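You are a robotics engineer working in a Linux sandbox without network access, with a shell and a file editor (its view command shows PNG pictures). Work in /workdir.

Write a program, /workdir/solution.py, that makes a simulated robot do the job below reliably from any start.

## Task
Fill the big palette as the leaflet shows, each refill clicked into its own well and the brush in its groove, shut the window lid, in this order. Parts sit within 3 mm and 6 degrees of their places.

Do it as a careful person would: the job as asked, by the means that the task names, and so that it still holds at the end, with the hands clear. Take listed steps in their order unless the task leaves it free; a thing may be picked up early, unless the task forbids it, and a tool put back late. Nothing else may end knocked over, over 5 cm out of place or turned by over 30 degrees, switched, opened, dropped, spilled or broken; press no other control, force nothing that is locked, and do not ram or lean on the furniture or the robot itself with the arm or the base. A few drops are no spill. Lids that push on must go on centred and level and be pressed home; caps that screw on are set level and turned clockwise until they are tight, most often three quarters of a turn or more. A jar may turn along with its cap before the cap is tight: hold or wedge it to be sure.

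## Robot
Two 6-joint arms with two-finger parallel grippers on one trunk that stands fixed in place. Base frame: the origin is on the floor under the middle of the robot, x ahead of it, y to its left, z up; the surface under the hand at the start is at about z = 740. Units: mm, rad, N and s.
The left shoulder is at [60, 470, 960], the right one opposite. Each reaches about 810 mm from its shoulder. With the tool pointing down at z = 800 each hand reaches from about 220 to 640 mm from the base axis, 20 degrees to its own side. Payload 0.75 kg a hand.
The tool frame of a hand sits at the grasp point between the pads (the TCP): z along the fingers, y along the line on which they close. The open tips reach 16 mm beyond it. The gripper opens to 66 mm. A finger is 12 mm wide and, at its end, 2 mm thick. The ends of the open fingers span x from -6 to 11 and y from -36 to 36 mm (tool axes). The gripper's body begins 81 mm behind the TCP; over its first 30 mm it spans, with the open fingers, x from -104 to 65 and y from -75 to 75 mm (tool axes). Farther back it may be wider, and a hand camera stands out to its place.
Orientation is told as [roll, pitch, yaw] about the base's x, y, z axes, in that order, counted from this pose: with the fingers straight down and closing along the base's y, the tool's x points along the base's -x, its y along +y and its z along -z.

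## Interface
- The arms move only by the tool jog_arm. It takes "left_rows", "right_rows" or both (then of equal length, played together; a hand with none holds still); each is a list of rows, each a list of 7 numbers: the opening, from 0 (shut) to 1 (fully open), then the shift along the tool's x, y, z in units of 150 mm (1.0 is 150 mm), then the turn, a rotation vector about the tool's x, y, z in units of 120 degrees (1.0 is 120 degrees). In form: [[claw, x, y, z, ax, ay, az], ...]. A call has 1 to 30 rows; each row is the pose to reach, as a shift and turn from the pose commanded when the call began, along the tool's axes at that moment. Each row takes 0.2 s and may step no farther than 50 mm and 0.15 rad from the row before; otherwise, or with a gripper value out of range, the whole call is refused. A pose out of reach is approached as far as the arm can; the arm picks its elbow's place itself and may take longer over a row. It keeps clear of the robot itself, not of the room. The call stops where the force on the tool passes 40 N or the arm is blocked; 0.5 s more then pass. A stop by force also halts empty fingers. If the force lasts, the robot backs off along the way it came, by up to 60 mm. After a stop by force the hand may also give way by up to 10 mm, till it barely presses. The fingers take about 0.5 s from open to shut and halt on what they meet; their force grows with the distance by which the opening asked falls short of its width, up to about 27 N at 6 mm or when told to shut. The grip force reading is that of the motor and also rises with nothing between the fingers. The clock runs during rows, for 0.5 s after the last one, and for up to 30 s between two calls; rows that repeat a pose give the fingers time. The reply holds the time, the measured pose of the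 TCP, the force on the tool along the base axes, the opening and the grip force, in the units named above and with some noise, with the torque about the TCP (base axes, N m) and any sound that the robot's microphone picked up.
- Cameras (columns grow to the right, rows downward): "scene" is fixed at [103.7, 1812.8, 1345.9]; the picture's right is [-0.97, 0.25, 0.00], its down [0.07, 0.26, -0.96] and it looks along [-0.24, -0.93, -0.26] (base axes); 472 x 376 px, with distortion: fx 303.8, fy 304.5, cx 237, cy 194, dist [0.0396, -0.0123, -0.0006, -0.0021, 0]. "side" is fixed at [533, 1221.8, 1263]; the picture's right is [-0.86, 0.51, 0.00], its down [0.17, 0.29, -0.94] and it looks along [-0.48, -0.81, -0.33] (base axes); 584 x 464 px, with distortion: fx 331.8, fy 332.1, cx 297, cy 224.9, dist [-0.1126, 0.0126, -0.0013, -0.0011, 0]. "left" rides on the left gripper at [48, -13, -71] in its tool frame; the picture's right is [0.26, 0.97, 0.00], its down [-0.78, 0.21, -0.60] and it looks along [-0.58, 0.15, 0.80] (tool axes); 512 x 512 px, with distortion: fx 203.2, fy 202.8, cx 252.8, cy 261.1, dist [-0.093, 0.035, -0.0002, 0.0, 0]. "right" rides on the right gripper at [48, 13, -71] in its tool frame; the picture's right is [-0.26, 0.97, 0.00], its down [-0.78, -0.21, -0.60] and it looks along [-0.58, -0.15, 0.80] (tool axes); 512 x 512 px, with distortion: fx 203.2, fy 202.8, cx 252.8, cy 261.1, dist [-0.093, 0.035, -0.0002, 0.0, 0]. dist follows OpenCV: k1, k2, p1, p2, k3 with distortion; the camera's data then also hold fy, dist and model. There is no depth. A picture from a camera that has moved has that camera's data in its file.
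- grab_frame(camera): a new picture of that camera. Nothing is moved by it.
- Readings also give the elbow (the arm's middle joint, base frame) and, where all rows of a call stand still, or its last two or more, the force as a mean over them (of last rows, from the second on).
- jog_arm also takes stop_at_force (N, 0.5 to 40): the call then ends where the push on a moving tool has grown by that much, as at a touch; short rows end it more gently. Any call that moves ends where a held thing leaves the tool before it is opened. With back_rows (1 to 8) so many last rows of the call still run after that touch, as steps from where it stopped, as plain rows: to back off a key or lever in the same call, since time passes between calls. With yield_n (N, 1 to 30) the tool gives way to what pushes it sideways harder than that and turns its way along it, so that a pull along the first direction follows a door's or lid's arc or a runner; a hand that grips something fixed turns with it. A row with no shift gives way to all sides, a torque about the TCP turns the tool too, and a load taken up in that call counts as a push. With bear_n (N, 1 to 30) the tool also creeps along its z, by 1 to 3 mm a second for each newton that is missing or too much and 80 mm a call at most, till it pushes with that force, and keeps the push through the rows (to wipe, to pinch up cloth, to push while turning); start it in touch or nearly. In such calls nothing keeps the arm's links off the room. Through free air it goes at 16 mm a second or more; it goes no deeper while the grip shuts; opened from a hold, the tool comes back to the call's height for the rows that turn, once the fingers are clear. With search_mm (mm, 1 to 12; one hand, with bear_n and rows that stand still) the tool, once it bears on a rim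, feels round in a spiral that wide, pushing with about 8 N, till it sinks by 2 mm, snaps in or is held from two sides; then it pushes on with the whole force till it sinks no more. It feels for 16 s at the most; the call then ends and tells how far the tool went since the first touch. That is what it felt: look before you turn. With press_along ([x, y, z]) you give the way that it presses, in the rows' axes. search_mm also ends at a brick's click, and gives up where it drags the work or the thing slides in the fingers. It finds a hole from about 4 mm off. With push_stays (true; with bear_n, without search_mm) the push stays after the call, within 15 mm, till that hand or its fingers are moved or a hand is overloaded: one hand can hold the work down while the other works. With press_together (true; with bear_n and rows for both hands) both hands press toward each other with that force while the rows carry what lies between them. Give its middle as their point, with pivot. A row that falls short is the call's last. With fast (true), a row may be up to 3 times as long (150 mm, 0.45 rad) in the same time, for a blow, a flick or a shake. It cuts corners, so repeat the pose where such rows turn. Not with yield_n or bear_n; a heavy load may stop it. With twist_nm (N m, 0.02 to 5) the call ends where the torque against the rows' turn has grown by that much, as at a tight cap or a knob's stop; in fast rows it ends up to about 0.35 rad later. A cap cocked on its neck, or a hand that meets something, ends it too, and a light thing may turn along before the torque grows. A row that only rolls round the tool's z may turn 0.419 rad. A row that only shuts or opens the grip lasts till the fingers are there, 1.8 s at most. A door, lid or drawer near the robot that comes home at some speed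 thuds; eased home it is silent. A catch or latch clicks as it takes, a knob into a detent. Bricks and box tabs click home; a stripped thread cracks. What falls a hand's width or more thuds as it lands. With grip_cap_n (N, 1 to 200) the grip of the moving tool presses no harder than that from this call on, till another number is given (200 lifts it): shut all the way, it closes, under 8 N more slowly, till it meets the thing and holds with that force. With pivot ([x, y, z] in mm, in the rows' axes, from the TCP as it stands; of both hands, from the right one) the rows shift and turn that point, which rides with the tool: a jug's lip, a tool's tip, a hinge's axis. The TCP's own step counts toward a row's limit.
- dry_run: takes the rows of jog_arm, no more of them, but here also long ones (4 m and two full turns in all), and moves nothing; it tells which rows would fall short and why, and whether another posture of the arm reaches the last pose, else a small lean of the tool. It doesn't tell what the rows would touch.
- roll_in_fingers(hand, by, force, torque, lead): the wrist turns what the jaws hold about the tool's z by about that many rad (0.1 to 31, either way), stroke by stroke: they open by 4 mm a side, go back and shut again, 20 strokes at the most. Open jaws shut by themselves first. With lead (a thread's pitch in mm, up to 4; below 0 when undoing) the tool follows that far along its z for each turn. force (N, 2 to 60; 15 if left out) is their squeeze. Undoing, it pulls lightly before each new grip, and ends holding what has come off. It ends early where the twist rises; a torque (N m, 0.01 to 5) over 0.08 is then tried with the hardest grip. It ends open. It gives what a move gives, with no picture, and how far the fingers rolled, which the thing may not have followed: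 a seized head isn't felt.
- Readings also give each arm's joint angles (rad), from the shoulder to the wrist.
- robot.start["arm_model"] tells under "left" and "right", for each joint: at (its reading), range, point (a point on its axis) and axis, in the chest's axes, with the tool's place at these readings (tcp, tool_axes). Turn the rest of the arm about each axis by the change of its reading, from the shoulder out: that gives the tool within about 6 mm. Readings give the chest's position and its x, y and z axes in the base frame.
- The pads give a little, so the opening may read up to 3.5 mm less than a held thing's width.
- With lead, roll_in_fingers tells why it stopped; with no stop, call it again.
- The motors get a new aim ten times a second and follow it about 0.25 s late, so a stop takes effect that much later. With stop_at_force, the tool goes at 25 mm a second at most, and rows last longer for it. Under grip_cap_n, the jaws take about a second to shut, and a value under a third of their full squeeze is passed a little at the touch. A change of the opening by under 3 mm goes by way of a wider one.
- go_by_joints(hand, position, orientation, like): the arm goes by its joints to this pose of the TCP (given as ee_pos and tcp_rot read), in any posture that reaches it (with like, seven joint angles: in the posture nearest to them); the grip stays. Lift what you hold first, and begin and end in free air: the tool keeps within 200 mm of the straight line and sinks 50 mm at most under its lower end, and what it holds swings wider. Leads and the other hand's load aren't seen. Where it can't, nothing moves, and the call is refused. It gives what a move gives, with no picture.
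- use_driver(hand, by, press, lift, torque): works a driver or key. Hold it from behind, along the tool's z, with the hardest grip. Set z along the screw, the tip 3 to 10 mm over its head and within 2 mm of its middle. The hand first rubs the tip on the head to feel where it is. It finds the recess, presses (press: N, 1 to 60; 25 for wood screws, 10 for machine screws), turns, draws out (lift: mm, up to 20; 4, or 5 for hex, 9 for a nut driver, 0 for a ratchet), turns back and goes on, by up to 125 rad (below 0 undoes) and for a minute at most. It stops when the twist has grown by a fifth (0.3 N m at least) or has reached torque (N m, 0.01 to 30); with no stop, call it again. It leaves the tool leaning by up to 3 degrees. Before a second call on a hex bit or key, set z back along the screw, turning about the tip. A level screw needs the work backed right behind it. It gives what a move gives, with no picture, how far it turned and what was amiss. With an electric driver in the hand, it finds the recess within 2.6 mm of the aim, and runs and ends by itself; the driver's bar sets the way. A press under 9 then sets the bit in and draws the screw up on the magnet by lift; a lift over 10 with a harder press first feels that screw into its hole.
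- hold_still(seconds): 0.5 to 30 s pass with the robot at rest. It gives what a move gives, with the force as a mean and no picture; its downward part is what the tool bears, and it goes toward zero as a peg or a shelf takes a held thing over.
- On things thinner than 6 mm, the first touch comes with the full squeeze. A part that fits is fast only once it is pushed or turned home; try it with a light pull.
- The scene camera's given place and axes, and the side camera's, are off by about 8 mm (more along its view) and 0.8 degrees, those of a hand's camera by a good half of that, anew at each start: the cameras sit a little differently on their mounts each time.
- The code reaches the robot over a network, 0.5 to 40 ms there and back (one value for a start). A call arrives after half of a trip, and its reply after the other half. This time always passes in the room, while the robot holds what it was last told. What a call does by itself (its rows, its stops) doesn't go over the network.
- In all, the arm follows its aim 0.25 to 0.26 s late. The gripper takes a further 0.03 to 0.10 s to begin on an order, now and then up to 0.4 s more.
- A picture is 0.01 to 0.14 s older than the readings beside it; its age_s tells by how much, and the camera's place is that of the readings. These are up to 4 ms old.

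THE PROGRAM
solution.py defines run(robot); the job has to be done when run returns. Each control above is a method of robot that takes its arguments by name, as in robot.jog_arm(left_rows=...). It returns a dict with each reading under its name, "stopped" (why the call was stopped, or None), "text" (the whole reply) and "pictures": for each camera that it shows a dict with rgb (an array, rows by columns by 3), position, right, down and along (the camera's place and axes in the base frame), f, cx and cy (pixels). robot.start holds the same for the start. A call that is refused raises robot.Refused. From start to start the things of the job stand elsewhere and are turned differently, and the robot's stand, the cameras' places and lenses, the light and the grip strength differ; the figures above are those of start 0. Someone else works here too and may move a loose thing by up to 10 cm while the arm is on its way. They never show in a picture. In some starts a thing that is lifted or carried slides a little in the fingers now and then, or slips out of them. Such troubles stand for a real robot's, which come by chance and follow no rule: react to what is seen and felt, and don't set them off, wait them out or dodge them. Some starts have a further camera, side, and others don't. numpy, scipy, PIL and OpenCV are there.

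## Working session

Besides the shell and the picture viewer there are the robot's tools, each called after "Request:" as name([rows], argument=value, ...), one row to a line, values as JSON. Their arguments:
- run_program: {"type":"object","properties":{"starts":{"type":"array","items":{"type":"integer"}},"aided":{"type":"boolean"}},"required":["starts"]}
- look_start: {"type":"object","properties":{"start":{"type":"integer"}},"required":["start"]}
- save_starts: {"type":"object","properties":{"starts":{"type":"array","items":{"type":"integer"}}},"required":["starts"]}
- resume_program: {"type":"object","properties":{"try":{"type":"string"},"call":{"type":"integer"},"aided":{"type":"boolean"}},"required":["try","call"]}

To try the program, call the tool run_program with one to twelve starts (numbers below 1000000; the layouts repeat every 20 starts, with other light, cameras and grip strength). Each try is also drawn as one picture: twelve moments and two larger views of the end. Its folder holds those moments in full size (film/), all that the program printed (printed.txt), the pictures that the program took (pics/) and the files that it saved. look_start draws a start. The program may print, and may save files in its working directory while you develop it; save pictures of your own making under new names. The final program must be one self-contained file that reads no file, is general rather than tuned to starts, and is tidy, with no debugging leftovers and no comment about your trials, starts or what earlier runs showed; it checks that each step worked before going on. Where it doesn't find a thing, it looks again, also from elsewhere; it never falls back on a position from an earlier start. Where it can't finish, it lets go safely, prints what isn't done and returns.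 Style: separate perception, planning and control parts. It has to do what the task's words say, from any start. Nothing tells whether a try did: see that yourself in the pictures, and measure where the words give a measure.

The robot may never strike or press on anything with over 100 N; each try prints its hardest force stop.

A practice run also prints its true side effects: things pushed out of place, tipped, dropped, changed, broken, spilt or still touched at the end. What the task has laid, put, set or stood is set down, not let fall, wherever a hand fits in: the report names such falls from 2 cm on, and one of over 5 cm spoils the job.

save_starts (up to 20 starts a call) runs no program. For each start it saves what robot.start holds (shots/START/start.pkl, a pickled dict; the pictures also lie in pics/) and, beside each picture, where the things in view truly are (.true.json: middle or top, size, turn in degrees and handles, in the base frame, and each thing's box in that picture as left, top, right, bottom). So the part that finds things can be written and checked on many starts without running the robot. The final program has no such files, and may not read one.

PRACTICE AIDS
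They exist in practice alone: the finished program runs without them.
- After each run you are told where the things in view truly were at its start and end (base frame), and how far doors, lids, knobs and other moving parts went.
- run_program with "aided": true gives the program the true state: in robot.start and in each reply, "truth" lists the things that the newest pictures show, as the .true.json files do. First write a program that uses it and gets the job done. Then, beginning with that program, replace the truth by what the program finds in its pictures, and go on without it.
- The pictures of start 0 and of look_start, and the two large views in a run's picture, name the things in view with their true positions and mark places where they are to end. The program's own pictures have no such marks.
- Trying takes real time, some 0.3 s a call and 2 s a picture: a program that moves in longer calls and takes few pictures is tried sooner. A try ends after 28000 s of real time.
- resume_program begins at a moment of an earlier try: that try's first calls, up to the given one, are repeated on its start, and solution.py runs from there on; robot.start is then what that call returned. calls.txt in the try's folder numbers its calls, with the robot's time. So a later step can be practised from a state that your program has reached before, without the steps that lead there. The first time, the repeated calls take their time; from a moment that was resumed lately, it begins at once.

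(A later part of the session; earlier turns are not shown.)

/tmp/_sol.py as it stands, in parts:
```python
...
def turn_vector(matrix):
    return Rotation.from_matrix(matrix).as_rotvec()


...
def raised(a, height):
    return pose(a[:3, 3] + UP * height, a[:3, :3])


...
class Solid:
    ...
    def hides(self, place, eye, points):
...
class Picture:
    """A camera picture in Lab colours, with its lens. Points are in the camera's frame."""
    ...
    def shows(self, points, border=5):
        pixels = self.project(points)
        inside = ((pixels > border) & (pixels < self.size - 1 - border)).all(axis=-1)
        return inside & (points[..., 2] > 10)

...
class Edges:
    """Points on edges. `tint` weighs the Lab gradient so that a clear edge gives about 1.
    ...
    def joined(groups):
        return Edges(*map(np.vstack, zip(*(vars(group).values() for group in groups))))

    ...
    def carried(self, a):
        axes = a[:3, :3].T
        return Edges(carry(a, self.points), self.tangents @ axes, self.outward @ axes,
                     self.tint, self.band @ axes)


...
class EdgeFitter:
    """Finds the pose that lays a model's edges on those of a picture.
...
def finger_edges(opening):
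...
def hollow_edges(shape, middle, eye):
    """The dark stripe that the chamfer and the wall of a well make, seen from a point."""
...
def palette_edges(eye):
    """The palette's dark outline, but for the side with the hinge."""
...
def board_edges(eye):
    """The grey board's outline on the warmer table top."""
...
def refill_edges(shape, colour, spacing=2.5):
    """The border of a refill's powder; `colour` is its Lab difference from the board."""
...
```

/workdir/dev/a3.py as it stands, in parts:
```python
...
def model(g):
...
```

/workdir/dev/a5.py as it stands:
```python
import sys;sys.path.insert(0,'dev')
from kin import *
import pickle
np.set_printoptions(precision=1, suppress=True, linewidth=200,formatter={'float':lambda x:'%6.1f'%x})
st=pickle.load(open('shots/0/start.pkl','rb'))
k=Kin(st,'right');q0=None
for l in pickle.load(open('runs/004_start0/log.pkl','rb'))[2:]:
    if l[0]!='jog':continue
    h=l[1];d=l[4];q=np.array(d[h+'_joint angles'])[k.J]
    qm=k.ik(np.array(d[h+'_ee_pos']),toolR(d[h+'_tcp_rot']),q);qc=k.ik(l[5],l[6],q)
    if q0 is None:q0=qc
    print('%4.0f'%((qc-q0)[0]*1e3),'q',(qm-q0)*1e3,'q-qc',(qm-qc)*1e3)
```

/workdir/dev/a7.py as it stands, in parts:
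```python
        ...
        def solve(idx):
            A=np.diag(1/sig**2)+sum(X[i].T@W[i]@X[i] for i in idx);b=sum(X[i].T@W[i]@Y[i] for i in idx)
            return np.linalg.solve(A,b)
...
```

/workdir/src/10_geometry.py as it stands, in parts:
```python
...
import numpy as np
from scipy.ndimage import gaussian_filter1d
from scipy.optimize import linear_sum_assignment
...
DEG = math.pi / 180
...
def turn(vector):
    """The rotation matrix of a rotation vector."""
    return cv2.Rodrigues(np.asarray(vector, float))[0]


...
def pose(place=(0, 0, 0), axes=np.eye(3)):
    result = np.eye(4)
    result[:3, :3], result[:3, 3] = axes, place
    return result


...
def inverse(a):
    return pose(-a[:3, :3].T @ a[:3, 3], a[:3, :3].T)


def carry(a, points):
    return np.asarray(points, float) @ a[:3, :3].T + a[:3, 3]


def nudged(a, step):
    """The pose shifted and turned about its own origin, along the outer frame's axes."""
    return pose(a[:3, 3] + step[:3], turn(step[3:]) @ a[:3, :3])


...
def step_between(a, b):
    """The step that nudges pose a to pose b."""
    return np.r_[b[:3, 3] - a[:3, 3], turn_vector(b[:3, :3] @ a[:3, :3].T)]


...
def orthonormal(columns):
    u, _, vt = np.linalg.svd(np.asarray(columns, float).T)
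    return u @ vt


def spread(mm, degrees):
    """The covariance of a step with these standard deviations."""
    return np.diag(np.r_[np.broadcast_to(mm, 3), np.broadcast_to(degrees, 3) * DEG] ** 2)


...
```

```bash
cd /workdir; python dev/a5.py
```

```text
   0 q [  -2.2   -2.2   -5.4  -14.3   -0.1   12.8] q-qc [  -2.2   -2.2   -5.4  -14.3   -0.1   12.8]
  -0 q [  -2.9   -0.5   -5.1  -12.5    4.9    8.0] q-qc [  -2.9   -0.5   -5.1  -12.5    4.9    8.0]
   4 q [  -2.1    0.0   -2.8  -13.1    6.5    9.2] q-qc [  -6.1    4.0   -6.8  -17.1    2.5    5.2]
   8 q [   0.2   -0.9    2.8   -8.7    5.3    9.0] q-qc [  -7.8    7.1   -5.2  -16.7   -2.7    1.0]
  12 q [   5.3   -0.5    7.9   -4.7   11.5   16.8] q-qc [  -6.7   11.5   -4.1  -16.7   -0.5    4.8]
  16 q [  12.6   -1.2   15.4   -4.7   10.5   24.2] q-qc [  -3.4   14.8   -0.6  -20.7   -5.5    8.2]
  20 q [  13.5   -1.1   15.0    4.6   15.7   22.9] q-qc [  -6.5   18.9   -5.0  -15.4   -4.3    2.9]
  24 q [  18.6   -4.4   19.8    4.9   17.9   27.8] q-qc [  -5.4   19.6   -4.2  -19.1   -6.1    3.8]
  28 q [  20.2   -7.0   21.7   12.2   24.4   31.4] q-qc [  -7.8   21.0   -6.3  -15.8   -3.6    3.4]
  32 q [  28.0  -12.3   25.6   11.3   27.4   39.8] q-qc [  -4.0   19.7   -6.4  -20.7   -4.6    7.8]
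  36 q [  29.1  -18.7   33.8   19.6   29.7   38.3] q-qc [  -6.9   17.3   -2.2  -16.4   -6.3    2.3]
  40 q [  34.3  -21.9   35.6   27.5   38.2   44.3] q-qc [  -5.7   18.1   -4.4  -12.5   -1.8    4.3]
  36 q [  36.9  -22.4   35.9   25.5   43.2   46.3] q-qc [   0.9   13.6   -0.1  -10.5    7.2   10.3]
  32 q [  37.3  -22.1   34.8   17.5   41.3   47.0] q-qc [   5.3    9.9    2.8  -14.5    9.3   15.0]
  28 q [  32.7  -22.9   28.7   14.0   37.3   44.2] q-qc [   4.7    5.1    0.7  -14.0    9.3   16.2]
  24 q [  29.7  -23.9   29.9    9.0   18.4   38.6] q-qc [   5.7    0.1    5.9  -15.0   -5.6   14.6]
  20 q [  21.7  -23.5   25.8    9.0   19.9   30.5] q-qc [   1.7   -3.5    5.8  -11.0   -0.1   10.5]
  16 q [  16.6  -17.0   16.2    7.5   21.2   26.2] q-qc [   0.6   -1.0    0.2   -8.5    5.2   10.2]
  12 q [  14.8  -11.9   10.5   -4.5   20.4   24.2] q-qc [   2.8    0.1   -1.5  -16.5    8.4   12.2]
   8 q [   9.2  -10.6   10.2   -4.1   14.9   18.3] q-qc [   1.2   -2.6    2.2  -12.1    6.9   10.3]
   4 q [   4.6   -5.0    3.6   -2.6   12.0   10.9] q-qc [   0.6   -1.0   -0.4   -6.6    8.0    6.9]
  -0 q [   5.8   -1.3    2.8  -11.8    0.6   12.3] q-qc [   5.8   -1.3    2.8  -11.8    0.6   12.3]
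  -4 q [  -0.4    6.3   -8.6  -13.1    6.0    8.9] q-qc [   3.6    2.3   -4.6   -9.1   10.0   12.9]
  -8 q [  -4.9    8.1   -8.5  -19.7   -8.0    1.2] q-qc [   3.1    0.1   -0.5  -11.7   -0.0    9.2]
 -12 q [ -11.3   11.1  -10.5  -20.3   -8.3   -4.8] q-qc [   0.7   -0.9    1.5   -8.3    3.7    7.2]
 -16 q [ -16.3   14.2  -12.3  -26.4  -16.7   -6.2] q-qc [  -0.3   -1.8    3.7  -10.4   -0.7    9.8]
 -20 q [ -20.1   16.7  -17.0  -33.7  -16.3   -8.7] q-qc [  -0.1   -3.3    3.0  -13.7    3.7   11.3]
 -24 q [ -21.6   24.2  -25.7  -38.0  -15.3  -13.9] q-qc [   2.4    0.2   -1.7  -14.0    8.7   10.1]
 -28 q [ -29.0   23.1  -23.7  -36.6  -23.2  -23.8] q-qc [  -1.0   -4.9    4.3   -8.6    4.8    4.2]
 -32 q [ -30.0   25.7  -26.3  -43.5  -30.9  -23.6] q-qc [   2.0   -6.3    5.7  -11.5    1.1    8.4]
 -36 q [ -36.0   32.9  -32.3  -43.7  -30.1  -29.4] q-qc [   0.0   -3.1    3.7   -7.7    5.9    6.6]
 -40 q [ -39.0   34.3  -33.4  -47.4  -40.2  -31.9] q-qc [   1.0   -5.7    6.6   -7.4   -0.2    8.1]
 -36 q [ -38.4   33.9  -32.5  -49.6  -41.7  -28.0] q-qc [  -2.4   -2.1    3.5  -13.6   -5.7    8.0]
 -32 q [ -38.5   34.7  -33.5  -46.9  -28.9  -28.2] q-qc [  -6.5    2.7   -1.5  -14.9    3.1    3.8]
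 -28 q [ -33.4   34.6  -33.9  -44.9  -27.2  -28.3] q-qc [  -5.4    6.6   -5.9  -16.9    0.8   -0.3]
 -24 q [ -28.9   34.8  -30.7  -42.1  -23.4  -16.5] q-qc [  -4.9   10.8   -6.7  -18.1    0.6    7.5]
 -20 q [ -25.2   33.5  -25.4  -35.3  -16.0  -14.9] q-qc [  -5.2   13.5   -5.4  -15.3    4.0    5.1]
 -16 q [ -21.8   34.5  -26.0  -34.7  -13.7  -15.9] q-qc [  -5.8   18.5  -10.0  -18.7    2.3    0.1]
 -12 q [ -18.2   31.5  -18.3  -27.0  -11.3   -7.7] q-qc [  -6.2   19.5   -6.3  -15.0    0.7    4.3]
  -8 q [ -13.0   27.3  -13.6  -27.4   -9.5   -2.3] q-qc [  -5.0   19.3   -5.6  -19.4   -1.5    5.7]
  -4 q [ -11.9   24.9  -11.3  -16.8   -2.3   -3.4] q-qc [  -7.9   20.9   -7.3  -12.8    1.7    0.6]
  -0 q [  -5.9   21.0   -7.3  -18.4    1.5    2.6] q-qc [  -5.9   21.0   -7.3  -18.4    1.5    2.6]
   4 q [   0.5   15.2   -2.2  -18.3    2.3    8.8] q-qc [  -3.5   19.2   -6.2  -22.3   -1.7    4.8]
   8 q [   3.8   12.6    1.6   -8.2    8.9   13.4] q-qc [  -4.2   20.6   -6.4  -16.2    0.9    5.4]
  12 q [   9.8    8.1    6.8   -9.3    9.9   20.0] q-qc [  -2.2   20.1   -5.2  -21.3   -2.1    8.0]
  16 q [  10.7    5.5   10.3   -0.6   14.7   20.1] q-qc [  -5.3   21.5   -5.7  -16.6   -1.3    4.1]
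  20 q [  15.7   -0.2   18.0    0.2   15.5   20.6] q-qc [  -4.3   19.8   -2.0  -19.8   -4.5    0.6]
  20 q [  15.7   -0.4   17.9    0.2   15.8   20.6] q-qc [  -4.3   19.6   -2.1  -19.8   -4.2    0.6]
  20 q [  16.4   -0.8   18.2    0.2   15.9   21.3] q-qc [  -3.6   19.2   -1.8  -19.8   -4.1    1.3]
  20 q [  16.6   -1.1   18.4    0.2   16.0   21.5] q-qc [  -3.4   18.9   -1.6  -19.8   -4.0    1.5]
  20 q [  16.8   -1.2   18.6    0.2   15.9   21.7] q-qc [  -3.2   18.8   -1.4  -19.8   -4.1    1.7]
  20 q [  16.8   -1.4   18.6    0.2   16.2   21.7] q-qc [  -3.2   18.6   -1.4  -19.8   -3.8    1.7]
  20 q [  17.4   -2.4   19.1    0.3   16.6   22.3] q-qc [  -2.6   17.6   -0.9  -19.7   -3.4    2.3]
  18 q [  17.6   -2.6   19.4    0.3   16.5   22.5] q-qc [  -0.4   15.4    1.4  -17.7   -1.5    4.5]
  16 q [  17.1   -3.2   19.8    1.7   18.7   22.2] q-qc [   1.1   12.8    3.8  -14.3    2.7    6.2]
  14 q [  17.9   -3.3   18.9   -0.3   18.5   24.1] q-qc [   3.9   10.7    4.9  -14.3    4.5   10.1]
  12 q [  13.8   -4.5   16.1   -0.4   16.8   17.0] q-qc [   1.8    7.5    4.1  -12.4    4.8    5.0]
  10 q [  12.0   -2.9   13.1   -0.9   16.7   14.5] q-qc [   2.0    7.1    3.1  -10.9    6.7    4.5]
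   8 q [  10.7   -3.8   14.7   -4.1    7.2   12.9] q-qc [   2.7    4.2    6.7  -12.1   -0.8    4.9]
   6 q [   8.6   -3.8   13.3   -4.9    5.8   13.2] q-qc [   2.6    2.2    7.3  -10.9   -0.2    7.2]
   4 q [   6.6   -3.1    8.3   -6.2    8.1   12.0] q-qc [   2.6    0.9    4.3  -10.2    4.1    8.0]
   2 q [   6.0   -2.8    7.5  -12.1    3.2   10.8] q-qc [   4.0   -0.8    5.5  -14.1    1.2    8.8]
  -0 q [   5.7   -3.1    7.6  -13.1    2.8   11.0] q-qc [   5.7   -3.1    7.6  -13.1    2.8   11.0]
  -2 q [   0.1   -0.1    1.5  -13.2    2.3   10.4] q-qc [   2.1   -2.1    3.5  -11.2    4.3   12.4]
  -4 q [  -3.1    3.1   -2.6  -13.2    3.1    7.2] q-qc [   0.9   -0.9    1.4   -9.2    7.1   11.2]
  -6 q [  -3.8    4.5   -3.8  -20.0   -6.9    4.5] q-qc [   2.2   -1.5    2.2  -14.0   -0.9   10.5]
  -8 q [  -6.6    6.9   -4.8  -19.7   -6.9    2.5] q-qc [   1.4   -1.1    3.2  -11.7    1.1   10.5]
 -10 q [  -7.9    9.2  -10.4  -19.6   -3.6    1.1] q-qc [   2.1   -0.8   -0.4   -9.6    6.4   11.1]
 -10 q [  -8.0    9.5  -11.0  -19.6   -3.3    1.1] q-qc [   2.0   -0.5   -1.0   -9.6    6.7   11.1]
 -10 q [  -8.2    9.7  -11.3  -19.6   -3.2    0.9] q-qc [   1.8   -0.3   -1.3   -9.6    6.8   10.9]
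 -10 q [  -8.2   10.1  -11.2  -19.6   -3.7    0.9] q-qc [   1.8    0.1   -1.2   -9.6    6.3   10.9]
  10 q [   4.6    9.9   -3.0   -7.5   11.8   12.7] q-qc [  -5.4   19.9  -13.0  -17.5    1.8    2.7]
  10 q [   5.5   10.1   -3.4   -8.8   13.6   14.4] q-qc [  -4.5   20.1  -13.4  -18.8    3.6    4.4]
 -10 q [  -7.3   11.0   -5.8  -19.0   -7.1    1.5] q-qc [   2.7    1.0    4.2   -9.0    2.9   11.5]
 -10 q [  -8.4   10.3   -5.1  -17.7   -8.9   -0.4] q-qc [   1.6    0.3    4.9   -7.7    1.1    9.6]
  15 q [  14.4    5.4    7.1   -5.4   13.1   22.4] q-qc [  -0.6   20.4   -7.9  -20.4   -1.9    7.4]
  15 q [  14.5    4.1    8.2   -3.8   18.8   23.7] q-qc [  -0.5   19.1   -6.8  -18.8    3.8    8.7]
 -15 q [ -13.6   15.1  -12.8  -21.7   -8.4   -6.3] q-qc [   1.4    0.1    2.2   -6.7    6.6    8.7]
 -15 q [ -14.7   15.1  -12.7  -23.3  -11.9   -8.4] q-qc [   0.3    0.1    2.3   -8.3    3.1    6.6]
  20 q [  21.3    1.2   15.9    1.4   13.2   27.5] q-qc [   1.3   21.2   -4.1  -18.6   -6.8    7.5]
  20 q [  21.0    0.2   17.7    4.2   12.6   27.6] q-qc [   1.0   20.2   -2.3  -15.8   -7.4    7.6]
 -20 q [ -16.1   15.2  -10.8  -25.4  -15.0   -6.5] q-qc [   3.9   -4.8    9.2   -5.4    5.0   13.5]
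 -20 q [ -15.7   18.1  -13.1  -26.4  -16.2   -8.5] q-qc [   4.3   -1.9    6.9   -6.4    3.8   11.5]
  30 q [  33.1  -11.8   27.9    8.4   20.8   40.4] q-qc [   3.1   18.2   -2.1  -21.6   -9.2   10.4]
  30 q [  33.6  -12.6   29.9   15.6   25.4   40.9] q-qc [   3.6   17.4   -0.1  -14.4   -4.6   10.9]
 -30 q [ -27.7   25.3  -20.6  -42.2  -23.9  -15.2] q-qc [   2.3   -4.7    9.4  -12.2    6.1   14.8]
 -30 q [ -28.3   27.2  -22.8  -42.4  -25.2  -19.7] q-qc [   1.7   -2.8    7.2  -12.4    4.8   10.3]
  -0 q [  -3.7   15.5    2.5  -16.1   -7.6   -1.5] q-qc [  -3.7   15.5    2.5  -16.1   -7.6   -1.5]
  -0 q [  -2.8   14.2    3.6  -14.8   -5.4   -1.4] q-qc [  -2.8   14.2    3.6  -14.8   -5.4   -1.4]
```

```bash
cd /workdir; cat > src/40_tracker.py <<'E'


# ======================================================================================
# Perception: where a hand truly is, relative to the palette.
# ======================================================================================

class ArmModel:
    """The kinematics of one arm, in the base frame."""

    JOINTS = [0, 1, 3, 4, 5, 6]

    def __init__(self, start, side):
        data = start["arm_model"][side]
        chest = pose(start["chest position"], orthonormal(start["chest axes"]))
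        self.rest = np.array(data["at"])[self.JOINTS]
        self.limits = np.array(data["range"])[self.JOINTS]
        self.points = carry(chest, data["point"])[self.JOINTS]
        self.axes = (np.array(data["axis"]) @ chest[:3, :3].T)[self.JOINTS]
        self.axes /= np.linalg.norm(self.axes, axis=1, keepdims=True)
        self.rest_tool = chest @ pose(data["tcp"], orthonormal(data["tool_axes"]))

    def forward(self, joints, point=np.eye(4)):
        """The pose of a frame on the tool, and the step it makes per rad of each joint."""
        moved, points, axes = np.eye(4), [], []
        for angle, on_axis, axis in zip(joints - self.rest, self.points, self.axes):
            points.append(carry(moved, on_axis))
            axes.append(moved[:3, :3] @ axis)
            about = turn(axis * angle)
            moved = moved @ pose(on_axis - about @ on_axis, about)
        place = moved @ self.rest_tool @ point
        return place, np.c_[np.cross(axes, place[:3, 3] - np.array(points)), axes].T


def solve_joints(forward, goal, joints):
    """The joint angles, next to the given ones, at which `forward` gives the goal, or None."""
    for _ in range(30):
        place, slopes = forward(joints)
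        miss = step_between(place, goal)
        if np.abs(miss * (1, 1, 1, 200, 200, 200)).max() < 0.01:
            return joints
        step = np.linalg.lstsq(slopes, miss, rcond=None)[0]
        joints = joints + step * min(1.0, 0.4 / np.abs(step).max())
    return None


class HandTracker:
    """A Kalman filter for what lies between an arm's joint readings and its hand's pose.

    Its state: the palette's place, offsets of the joints, their sag under the hand's
    weight, the seat of the hand on the wrist, and a local rest that fades with distance."""

    PALETTE, OFFSETS, SAG, SEAT, LOCAL = (slice(6 * i, 6 * i + 6) for i in range(5))
    LOCAL_SPREAD, LOCAL_RANGE = spread(0.35, 0.15), 60.0
    HAND_WEIGHT = pose((0, 0, -130))

    def __init__(self, model):
        self.model, self.palette, self.state = model, np.eye(4), np.zeros(30)
        self.covariance = block_diag(
            spread(4, 0.3), np.diag(np.array([1, 0.5, 0.5, 3, 2, 3]) * DEG) ** 2,
            np.diag([1e-7, 1e-5, 2e-5, 1e-4, 1e-4, 1e-7]) ** 2, spread((0.7, 0.7, 1.5), 0.4),
            self.LOCAL_SPREAD)
        self.last_seen_at = np.zeros(3)

    def doubt_palette(self, mm, degrees):
        self.covariance[self.PALETTE, self.PALETTE] += spread((mm, mm, 0), (0, 0, degrees))

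    def forward(self, joints, with_state_slopes=False):
        """The hand's pose in the palette's frame, and its step per rad of each joint."""
        torques = -self.model.forward(joints, self.HAND_WEIGHT)[1][2]
        bent = joints + self.state[self.OFFSETS] + self.state[self.SAG] * torques
        hand, slopes = self.model.forward(bent, nudged(TIPS_IN_TOOL, self.state[self.SEAT]))
        hand, back = inverse(self.palette) @ hand, self.palette[:3, :3].T
        slopes = np.vstack([back @ slopes[:3], back @ slopes[3:]])
        memory = math.exp(-np.linalg.norm(hand[:3, 3] - self.last_seen_at) / self.LOCAL_RANGE)
        hand = nudged(hand, memory * self.state[self.LOCAL])
        if not with_state_slopes:
            return hand, slopes
        by_palette = -np.eye(6)
        by_palette[:3, 3:] = np.cross(hand[:3, 3], np.eye(3)).T
        by_seat = block_diag(hand[:3, :3], hand[:3, :3])
        return hand, np.c_[by_palette, slopes, slopes * torques, by_seat, np.eye(6)], memory

    def expect(self, joints):
        """The hand's pose with its covariance, for a picture taken at these joint angles."""
        hand, slopes, memory = self.forward(joints, True)
        self.state[self.LOCAL] *= memory
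        self.covariance[self.LOCAL] *= memory
        self.covariance[:, self.LOCAL] *= memory
        self.covariance[self.LOCAL, self.LOCAL] += (1.05 - memory ** 2) * self.LOCAL_SPREAD
        self.last_seen_at = hand[:3, 3]
        return Fit(hand, slopes @ self.covariance @ slopes.T)

    def learn(self, joints, prior, fit):
        """Take in a fit of the hand's pose that began from `prior`."""
        seen = np.linalg.inv(fit.covariance) - np.linalg.inv(prior.covariance)
        noise = np.linalg.inv(seen + np.linalg.inv(spread(300, 100)))
        measured = noise @ np.linalg.solve(fit.covariance, step_between(prior.place, fit.place))
        noise += spread(0.15, 0.06)
        change, palette, state = np.zeros(30), self.palette, self.state
        for _ in range(3):
            hand, slopes, _ = self.forward(joints, True)
            miss = measured - step_between(prior.place, hand) + slopes @ change
            gain = np.linalg.solve(slopes @ self.covariance @ slopes.T + noise,
                                   slopes @ self.covariance).T
            change = gain @ miss
            self.palette = palette @ nudged(np.eye(4), change[self.PALETTE])
            self.state = state + change
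        self.covariance = self.covariance - gain @ slopes @ self.covariance
        self.covariance = (self.covariance + self.covariance.T) / 2
        self.last_seen_at = self.forward(joints)[0][:3, 3]
E
sed -i 's/^from scipy.ndimage import gaussian_filter1d/from scipy.linalg import block_diag\nfrom scipy.ndimage import gaussian_filter1d/' src/10_geometry.py
python - <<'E'
import pickle,json
st=pickle.load(open('shots/0/start.pkl','rb'))
print(st.keys());print(json.dumps(st['arm_model']['right']));print(st['arm_model']['left']['range']);print(st['text'][:3000])
print({k:(v if k!='rgb' else 0) for k,v in st['pictures']['right'].items()})
import glob
for i in range(20):
    for f in glob.glob(f'shots/{i}/**/*scene*.true.json',recursive=True):
        T=json.load(open(f));T=T if isinstance(T,list) else T.get('things',T)
        print(i,[t['centre'] for t in T if 'palette' in t['name']],end='; ')
E
```

```text
dict_keys(['stopped', 'text', 't', 'left_ee_pos', 'left_tcp_rot', 'left_wrist_force', 'left_ft_torque', 'left_grip_width', 'left_grasp_force', 'left_joint angles', 'left_elbow', 'right_ee_pos', 'right_tcp_rot', 'right_wrist_force', 'right_ft_torque', 'right_grip_width', 'right_grasp_force', 'right_joint angles', 'right_elbow', 'chest position', 'chest axes', 'pictures', 'arm_model'])
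{"at": [0.43825, 0.06458, 0.0, 1.57813, 0.00175, 1.51809, 0.43529], "range": [[-3.05433, 3.05433], [-1.81514, 1.22173], [0.0, 0.0], [0.03491, 3.10669], [-3.05433, 3.05433], [-1.8326, 2.19911], [-3.05433, 3.05433]], "point": [[60.0, -470.0, -48.0], [60.0, -470.0, 0.0], [60.0, -470.0, 0.0], [131.3, -436.6, 295.5], [312.0, -351.9, 281.2], [402.3, -309.6, 274.0], [400.4, -310.3, 169.2]], "axis": [[0.0, 0.0, 1.0], [-0.4244, 0.9055, 0.0], [0.0, 0.0, 0.0], [-0.4244, 0.9055, 0.0], [0.9032, 0.4233, -0.0719], [-0.4242, 0.9055, 0.0018], [-0.0182, -0.0066, -0.9998]], "slides": [false, false, false, false, false, false, false], "tcp": [398.7, -310.9, 74.3], "tool_axes": [[-0.9998, -0.002, 0.0174], [-0.0021, 1.0, -0.0065], [-0.0174, -0.0066, -0.9998]]}
[[-3.05433, 3.05433], [-1.81514, 1.22173], [0.0, 0.0], [0.03491, 3.10669], [-3.05433, 3.05433], [-1.8326, 2.19911], [-3.05433, 3.05433]]
t: 0.0
left_ee_pos: [348.0, 59.2, 1001.0]
left_tcp_rot: [0.019, 0.014, -0.003]
left_wrist_force: [0.6, -0.5, 0.3]
left_ft_torque: [0.03, 0.03, -0.01]
left_grip_width: 66.1
left_grasp_force: 0.1
left_joint angles: [0.958, 0.546, 0.0, 0.972, 0.002, 1.646, 0.955]
left_elbow: [177.5, 303.3, 1186.3]
right_ee_pos: [398.7, -311.0, 1034.3]
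right_tcp_rot: [-0.007, 0.018, 0.002]
right_wrist_force: [0.8, 0.6, 0.5]
right_ft_torque: [0.03, 0.01, 0.0]
right_grip_width: 66.2
right_grasp_force: 0.0
right_joint angles: [0.438, 0.065, 0.0, 1.578, 0.002, 1.518, 0.435]
right_elbow: [131.4, -437.1, 1254.6]
chest position: [-0.2, 0.1, 959.9]
chest axes: [[1.0, 0.0, 0.0], [0.0, 1.0, 0.0], [0.0, 0.0, 1.0]]
{'position': array([ 352.4, -296.1, 1105.7]), 'right': array([ 0.2526,  0.9676, -0.0114]), 'down': array([ 0.7867, -0.1985,  0.5845]), 'along': array([ 0.5633, -0.1566, -0.8113]), 'f': 203.2, 'cx': 252.8, 'cy': 261.1, 'fy': 202.8, 'dist': array([-0.093 ,  0.035 , -0.0002,  0.    ,  0.    ]), 'model': 'radial', 'age_s': 0.032, 'rgb': 0}
0 [[307.0, -60.0, 754.0]]; 1 [[307.0, -110.0, 754.0]]; 2 [[307.0, -60.0, 754.0]]; 3 [[307.0, -60.0, 754.0]]; 4 [[307.0, -110.0, 754.0]]; 5 [[357.0, -60.0, 754.0]]; 6 [[307.0, -60.0, 754.0]]; 7 [[357.0, -160.0, 754.0]]; 8 [[307.0, -160.0, 754.0]]; 9 [[307.0, -60.0, 754.0]]; 10 [[307.0, -60.0, 754.0]]; 11 [[307.0, -60.0, 754.0]]; 12 [[307.0, -60.0, 754.0]]; 13 [[307.0, -60.0, 754.0]]; 14 [[307.0, -60.0, 754.0]]; 15 [[307.0, -160.0, 754.0]]; 16 [[307.0, -60.0, 754.0]]; 17 [[407.0, -110.0, 754.0]]; 18 [[307.0, -60.0, 754.0]]; 19 [[357.0, -60.0, 754.0]]; 
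```

```bash
cd /workdir; cat > src/70_arm.py <<'E'


# ======================================================================================
# Control: one arm. Goals are poses of the hand in the palette's frame.
# ======================================================================================

class Trouble(Exception):
    """A step did not work."""


class Arm:
    FRICTION = np.array([4.0, 10.5, 4.5, 4.0, 4.0, 4.0]) * 1e-3
    ROW_MM, ROW_RAD, MOST_ROWS = 150.0, 120 * DEG, 30
    TOOL_AT_REST = np.diag([-1.0, 1.0, -1.0])

    def __init__(self, robot, side):
        self.robot, self.side = robot, side
        self.model = ArmModel(robot.start, side)
        self.tracker = HandTracker(self.model)
        self.take(robot.start)
        self.aim, self.droop = self.joints, np.zeros(6)
        self.claw = min(self.opening / FULL_OPENING, 1.0)
        self.mount_as_read = inverse(self.model.rest_tool) @ Picture(
            robot.start["pictures"][side]).camera_as_read

    def take(self, reply):
        self.reply = reply
        self.opening = reply[f"{self.side}_grip_width"]
        self.force = np.array(reply[f"{self.side}_wrist_force"])
        self.joints = np.array(reply[f"{self.side}_joint angles"])[ArmModel.JOINTS]
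        axes = Rotation.from_euler("xyz", reply[f"{self.side}_tcp_rot"]).as_matrix()
        self.refine_joints(pose(reply[f"{self.side}_ee_pos"], axes @ self.TOOL_AT_REST))

    def refine_joints(self, tool):
        joints = solve_joints(self.model.forward, tool, self.joints)
        self.joints = self.joints if joints is None else joints

    @property
    def hand(self):
        return self.tracker.forward(self.joints)[0]

    def snap(self):
        picture = Picture(self.robot.grab_frame(camera=self.side)["pictures"][self.side])
        self.refine_joints(picture.camera_as_read @ inverse(self.mount_as_read))
        return picture

    def play(self, aims, **options):
        """Send joint aims as rows."""
        back = inverse(self.model.forward(self.aim)[0])
        steps = [back @ self.model.forward(aim)[0] for aim in aims]
        rows = [[float(value) for value in (self.claw, *step[:3, 3] / self.ROW_MM,
                                            *turn_vector(step[:3, :3]) / self.ROW_RAD)]
                for step in steps]
        self.take(self.robot.jog_arm(**{f"{self.side}_rows": rows}, **options))
        self.aim = aims[-1]
        return self.reply

    def path(self, goals, stride):
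        """Joint angles along straight lines through the goals."""
        place, joints, path = self.hand, self.joints, []
        for goal in goals:
            step = step_between(place, goal)
            count = math.ceil(max(np.linalg.norm(step[:3]) / stride,
                                  np.linalg.norm(step[3:]) / 0.11, 1e-6))
            for share in np.arange(1, count + 1) / count:
                joints = solve_joints(self.tracker.forward, nudged(place, step * share), joints)
                if joints is None:
                    raise Trouble(f"the {self.side} arm does not reach there")
                path.append(joints)
            place = goal
        return path

    def follow(self, path, free=True, **options):
        """Run along joint angles, leading each joint by its friction."""
        headings, aims = np.zeros(6), []
        for before, joints in zip([self.joints] + path, path):
            headings = np.clip(headings + (joints - before) / 0.002, -1, 1)
            aims.append(joints - self.droop + headings * self.FRICTION)
        for first in range(0, len(aims), self.MOST_ROWS):
            if self.play(aims[first:first + self.MOST_ROWS], **options)["stopped"]:
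                return self.reply
        if free:
            lag = self.joints - self.aim
            self.droop += 0.4 * np.abs(headings) * (lag + headings * self.FRICTION - self.droop)
        return self.reply

    def move(self, *goals, stride=25.0, **options):
        return self.follow(self.path(goals, stride), **options)

    def settle(self, goal, tolerance=(0.6, 0.6, 1.0), tries=8):
        """Correct the hand's place until it is that near the goal; tell if it got there."""
        scale = np.r_[tolerance, np.full(3, 1.2 * DEG)]
        for _ in range(tries):
            hand, slopes = self.tracker.forward(self.joints)
            miss, slopes = step_between(hand, goal) / scale, slopes / scale[:, None]
            if np.abs(miss).max() < 1:
                return True
            self.follow([self.joints + fewest_joints(slopes, miss)])
        return np.abs(step_between(self.hand, goal) / scale).max() < 1

    def grip(self, opening, rows=2, **options):
        self.claw = float(np.clip(opening / FULL_OPENING, 0, 1))
        return self.play([self.aim] * rows, **options)


def fewest_joints(slopes, miss, jitter=0.002):
    """The joint step with the least expected miss, given that each joint that moves jitters."""
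    best = (np.inf, None)
    for mask in range(1, 64):
        used = (mask >> np.arange(6)) & 1 > 0
        step = np.zeros(6)
        step[used] = np.linalg.lstsq(slopes[:, used], miss, rcond=None)[0]
        cost = ((slopes @ step - miss) ** 2).sum() + 0.5 * ((slopes[:, used] * jitter) ** 2).sum()
        best = min(best, (cost, step), key=lambda option: option[0])
    return best[1]
E
cat > dev/x0.py <<'E'
import pickle,time
np.set_printoptions(precision=2, suppress=True, linewidth=200)
U=np.array([1,1,1,DEG,DEG,DEG])
COL=dict(pearl=(30,0,0),gold=(15,0,45),copper=(0,30,40),rose=(8,25,-3),lilac=(2,22,-32),bronze=(-20,16,22),ivory=(25,-3,12),peach=(12,18,35),cherry=(-22,45,22),plum=(-22,32,-32),navy=(-22,10,-42),moss=(-12,-26,22),charcoal=(-30,0,-4))
LAY=dict(pearl=(70,232),gold=(-20,165),copper=(160,232),rose=(160,165),lilac=(-20,232),bronze=(70,165),ivory=(70,-212),peach=(104,-152),cherry=(138,-212),plum=(-32,-152),navy=(2,-212),moss=(172,-152),charcoal=(36,-152))
SH={k:(OBLONG if v[1]>0 else ROUND) for k,v in LAY.items()}
LOG=[]
def visible(E,pic,cam,hand,w):
    eye=cam[:3,3]
    E=E[pic.shows(carry(inverse(cam),E.points))]
    for s in(-1,1):
        for S in FINGER_SOLIDS[s]: E=E[~S.hides(hand@pose((0,s*w/2,0)),eye,E.points)]
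    return E
def scene(pic,mount,w,things):
    def f(hand):
        cam=hand@mount;eye=cam[:3,3]
        G=[palette_edges(eye),board_edges(eye)]+[hollow_edges(s,m,eye) for s,m in WELLS]+[hollow_edges(GROOVE,GROOVE_MIDDLE,eye)]
        E=visible(Edges.joined(G),pic,cam,hand,w)
        r=np.linalg.norm(E.points-eye,axis=1);E=E[(eye[2]/r**2*203>0.3)]
        for sh,pl,inhand in things: E=E[~REFILL_SOLIDS[sh].hides(hand@pl if inhand else pl,eye,E.points)]
        return E
    return f
def calib(A):
    pic=Picture(A.robot.start['pictures'][A.side]);m0=inverse(TIPS_IN_TOOL)@A.mount_as_read
    E=finger_edges(66.);F=EdgeFitter(pic,np.eye(4),True)
    f=F.fit(lambda p:E,m0,spread((3.5,3.5,5),0.35))
    f=F.fit(lambda p:E,f.place,spread((3.5,3.5,5),0.3))
    A.mount=f.place;print('mount',f.found,f.sought)
def down(yaw,tilt=0): return turn(UP*yaw*DEG)@Arm.TOOL_AT_REST@turn((0,-tilt*DEG,0))
def look(A,things=(),first=False):
    pic=A.snap();prior=A.tracker.expect(A.joints);F=EdgeFitter(pic,A.mount,True);sc=scene(pic,A.mount,A.opening,things)
    if first:
        c=[F.fit(sc,nudged(prior.place,np.random.default_rng(k).standard_normal(6)*[4,4,4,.04,.04,.04]),spread(5,2)) for k in range(10)]
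        g=max(c,key=lambda c:c.found);wide=Fit(g.place,spread(3,1));fit=F.fit(sc,wide.place,wide.covariance);prior=wide
    else: fit=F.fit(sc,prior.place,prior.covariance)
    print(' look',fit.found,fit.sought,step_between(prior.place,fit.place)/U)
    if fit.share>.4: A.tracker.learn(A.joints,prior,fit)
    LOG.append(('pic',A.side,pic,A.hand,A.mount,A.opening))
    return pic
def fit_refill(A,pic,k,guess,cov):
    hand=A.hand;cam=hand@A.mount
    def f(pl):
        E=refill_edges(SH[k],np.array(COL[k],float))
        return visible(E.carried(pl),pic,cam,hand,A.opening).carried(inverse(pl))
    fit=EdgeFitter(pic,cam,False).fit(f,guess,cov)
    print(' refill',k,fit.found,fit.sought,fit.place[:3,3],turn_vector(fit.place[:3,:3])/DEG,np.sqrt(np.diag(fit.covariance))/U)
    return fit
def state(A,tag,goal=None):
    r=A.reply;snd=[l for l in r['text'].split('\n') if not l.startswith(('t:','left','right','chest'))]
    print(tag,'t',r['t'],A.hand[:3,3],'' if goal is None else step_between(goal,A.hand)/U,'F',A.force,'w',A.opening,r[A.side+'_grasp_force'],r['stopped'] or '',' '.join(snd)[:200])
def setup(robot):
    R=Arm(robot,'right');L=Arm(robot,'left')
    P=np.array([t['centre'] for t in robot.start['truth'] if 'palette' in t['name']][0])+[-2,0,2]
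    for A in(R,L): calib(A);A.tracker.palette=pose(P)
    return R,L,P
def truth(A,P,k):
    for t in A.reply.get('truth',[]):
        if k in t['name']: print('   truth',k,np.array(t['centre'])-P+[0,0,4],t.get('yaw'),t.get('tilt'))
E
cat > dev/x1.py <<'E'
def run(robot):
    R,L,P=setup(robot)
    L.move(pose((0,300,200),down(-90)))
    A=R
    A.move(pose((0,-60,130),down(0)));look(A,first=True)
    A.move(pose((0,-90,80),down(90)));look(A)
    done=[]
    for n,(k,wi) in enumerate((('ivory',6),('peach',7),('cherry',8))):
        tilt=12 if n<2 else 0
        ax=down(90,tilt);pl=pose((*LAY[k],7))
        A.claw=40/66
        A.move(pose(pl[:3,3]+UP*25,ax));pic=look(A,done)
        pl=fit_refill(A,pic,k,pl,spread((3,3,1),.3)).place
        g=pose(pl[:3,3]-UP*3.5,ax)
        A.move(raised(g,8));state(A,'above',raised(g,8))
        A.move(g);state(A,'at',g);print(A.settle(g));state(A,'settled',g)
        pic=look(A,done);pl=fit_refill(A,pic,k,pl,spread((1,1,1),.3)).place
        A.grip(0);state(A,'grip',g);truth(A,P,k)
        held=inverse(A.hand)@pl
        A.move(raised(g,16));state(A,'lift',raised(g,16));truth(A,P,k)
        seat=pose(WELLS[wi][1]+UP*5)
        g=raised(seat,18)@inverse(held);A.move(g);state(A,'over',g)
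        g=raised(seat,7)@inverse(held);A.move(g);state(A,'hover',g)
        pic=look(A,done+[(SH[k],held,True)]);f=fit_refill(A,pic,k,A.hand@held,spread((1,1,1),(2,2,.3)));truth(A,P,k)
        held=inverse(A.hand)@f.place;print('held',held[:3,3])
        g=pose(seat[:3,3]+UP*5-ax@held[:3,3],ax);print(A.settle(g));state(A,'hover',g);truth(A,P,k)
        for dz in (3,6,9,13,17):
            A.move(raised(g,-dz),free=False);state(A,'down%d'%dz,g);truth(A,P,k)
            if 'click' in A.reply['text']:break
        A.snap()
        A.move(A.hand,free=False);A.grip(34);state(A,'open',g)
        A.move(raised(g,22));state(A,'up');done.append((SH[k],seat,False));pic=look(A,done)
        fit_refill(A,pic,k,seat,spread((1,1,1),(2,2,.3)));truth(A,P,k)
    pickle.dump(LOG,open('log.pkl','wb'))
E
cat src/*.py dev/x0.py dev/x1.py > solution.py
```

```text
(no output)
```

Request:
run_program(starts=[0], aided=true)

```text
start 0: the program crashed; ended at 81 s after 89 calls; force stops 0; side effects: none; picture: runs/006_start0/film.png
truly, at the start (base frame, mm): pink eye brush middle [375.0, -330.0, 761.0], turned 0.0 degrees; pearl highlighter refill middle [375.0, 172.0, 759.0], turned -90.0 degrees; gold highlighter refill middle [285.0, 105.0, 759.0], turned -90.0 degrees; copper highlighter refill middle [465.0, 172.0, 759.0], turned -90.0 degrees; rose highlighter refill middle [465.0, 105.0, 759.0], turned -90.0 degrees; lilac highlighter refill middle [285.0, 172.0, 759.0], turned -90.0 degrees; bronze highlighter refill middle [375.0, 105.0, 759.0], turned -90.0 degrees; ivory eyeshadow refill middle [375.0, -272.0, 759.0], turned 90.0 degrees; peach eyeshadow refill middle [409.0, -212.0, 759.0], turned 90.0 degrees; cherry eyeshadow refill middle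 [443.0, -272.0, 759.0], turned 90.0 degrees; plum eyeshadow refill middle [273.0, -212.0, 759.0], turned 90.0 degrees; navy eyeshadow refill middle [307.0, -272.0, 759.0], turned 90.0 degrees; moss eyeshadow refill middle [477.0, -212.0, 759.0], turned 90.0 degrees; charcoal eyeshadow refill middle [341.0, -212.0, 759.0], turned 90.0 degrees; window lid middle [445.0, -60.0, 750.0], turned to 180.0 degrees (shut 0.0, open 180.0); big refill palette middle [307.0, -60.0, 754.0], turned -90.0 degrees
truly, at the end (base frame, mm): pink eye brush middle [375.0, -330.0, 761.0], turned 0.0 degrees; pearl highlighter refill middle [375.0, 172.0, 759.0], turned -90.0 degrees; gold highlighter refill middle [285.0, 105.0, 759.0], turned -90.0 degrees; copper highlighter refill middle [465.0, 172.0, 759.0], turned -90.0 degrees; rose highlighter refill middle [465.0, 105.0, 759.0], turned -90.0 degrees; lilac highlighter refill middle [285.0, 172.0, 759.0], turned -90.0 degrees; bronze highlighter refill middle [375.0, 105.0, 759.0], turned -90.0 degrees; ivory eyeshadow refill middle [359.0, 36.0, 760.0], turned 87.0 degrees; peach eyeshadow refill middle [358.0, 3.0, 759.0], turned 85.0 degrees; cherry eyeshadow refill middle [357.0, -27.0, 759.0], turned 85.0 degrees; plum eyeshadow refill middle [273.0, -212.0, 759.0], turned 90.0 degrees; moss eyeshadow refill middle [477.0, -212.0, 759.0], turned 90.0 degrees; charcoal eyeshadow refill middle [341.0, -212.0, 759.0], turned 90.0 degrees; window lid middle [450.0, -59.0, 750.0], turned to 180.0 degrees (shut 0.0, open 180.0); beige work board middle [375.0, -60.0, 750.0], turned -90.0 degrees; big refill palette middle [312.0, -57.0, 754.0], turned -91.0 degrees
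truly, parts that move: window lid turns from 0 (shut) to 180 (open) degrees: 180 at the start, 180 to 180 on the way, 180 at the end
1 -0.01]
 refill cherry 30 30 [ 138.31 -212.1     6.89] [-0.01  0.    0.  ] [0.14 0.26 0.52 0.3  0.3  0.3 ]
grip t 63.5 [ 138.31 -212.79    3.29] [-0.07 -0.63  0.09 -0.39 -0.15 -0.5 ] F [-3.  -2.8  0. ] w 24.6 27.1  
   truth cherry [ 140. -212.    9.] 90.0 1
lift t 64.3 [ 136.05 -211.36   18.32] [-2.33  0.8  -0.88 -0.1   0.51 -0.12] F [ 0.8  0.5 -6. ] w 24.6 27.3  
   truth cherry [ 138. -211.   24.] 90.0 1
over t 67.1 [44.24 28.11 17.81] [-2.06 -1.7  -1.59 -0.53 -0.23  0.33] F [-6.4 -9.1  1.9] w 24.6 26.6  
hover t 67.9 [47.73 31.65  8.91] [ 1.43  1.84  0.5   0.16 -0.59  0.1 ] F [-4.2 -5.8  3.4] w 24.6 26.9  
 look 15 118 [-0.76 -1.4  -0.54  0.02  0.04  0.23]
 refill cherry 22 22 [49.89 32.72 12.45] [ 1.24 -0.86  0.1 ] [0.24 0.36 0.75 1.49 1.76 0.3 ]
   truth cherry [50. 32. 15.] 90.0 2
held [-0.42 -0.15 -4.2 ]
False
hover t 74.0 [48.7  33.38  7.42] [ 2.55  3.3   1.62 -0.17 -0.33  0.05] F [2.8 4.6 0.5] w 24.6 26.6  
   truth cherry [51. 34. 14.] 90.0 2
down3 t 74.8 [48.77 30.66  1.69] [ 2.63  0.59 -4.11  0.13 -0.31 -0.28] F [ 6.9  9.7 -4. ] w 24.6 27.1  
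   truth cherry [51. 31.  8.] 90.0 2
down6 t 75.5 [48.65 30.67  0.48] [ 2.51  0.6  -5.32  0.19 -0.31 -0.21] F [6.1 9.2 3.6] w 24.6 27.2  
   truth cherry [51. 31.  7.] 90.0 2
down9 t 76.3 [48.65 30.8   0.36] [ 2.5   0.72 -5.44  0.29 -0.3   0.14] F [-0.4 -1.7 10.1] w 24.6 26.7  
   truth cherry [51. 32.  7.] 90.0 2
down13 t 77.0 [48.79 31.02  0.33] [ 2.65  0.94 -5.48  0.41 -0.18  0.09] F [-2.3 -3.9 13.8] w 24.6 26.9  
   truth cherry [51. 32.  7.] 90.0 2
down17 t 77.8 [48.95 31.26  0.26] [ 2.8   1.19 -5.55  0.42 -0.43 -0.25] F [ -9.5 -14.7  18.2] w 24.6 27.7  
   truth cherry [51. 32.  7.] 90.0 2
open t 79.7 [52.38 33.73  1.3 ] [ 6.23  3.65 -4.5   0.41 -0.22 -0.42] F [-6.4 -7.4  1.9] w 33.5 0.0  
up t 80.7 [49.23 29.51 23.62]  F [ 8.2 10.5 -4.6] w 33.5 0.1  
 look 20 148 [ 0.12  0.63 -0.21  0.07 -0.11 -0.07]
 refill cherry 30 30 [51.04 32.93  6.38] [-0.3  -0.28  0.  ] [0.21 0.33 0.75 1.57 1.73 0.3 ]
   truth cherry [52. 33.  7.] 85.0 0
Traceback (most recent call last):
  File "solution.py", line 729, in run
    pickle.dump(LOG,open('log.pkl','wb'))
    ~~~~~~~~~~~^^^^^^^^^^^^^^^^^^^^^^^^^^
_pickle.PicklingError: Can't pickle <class '<run_path>.Picture'>: import of module '<run_path>' failed
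```

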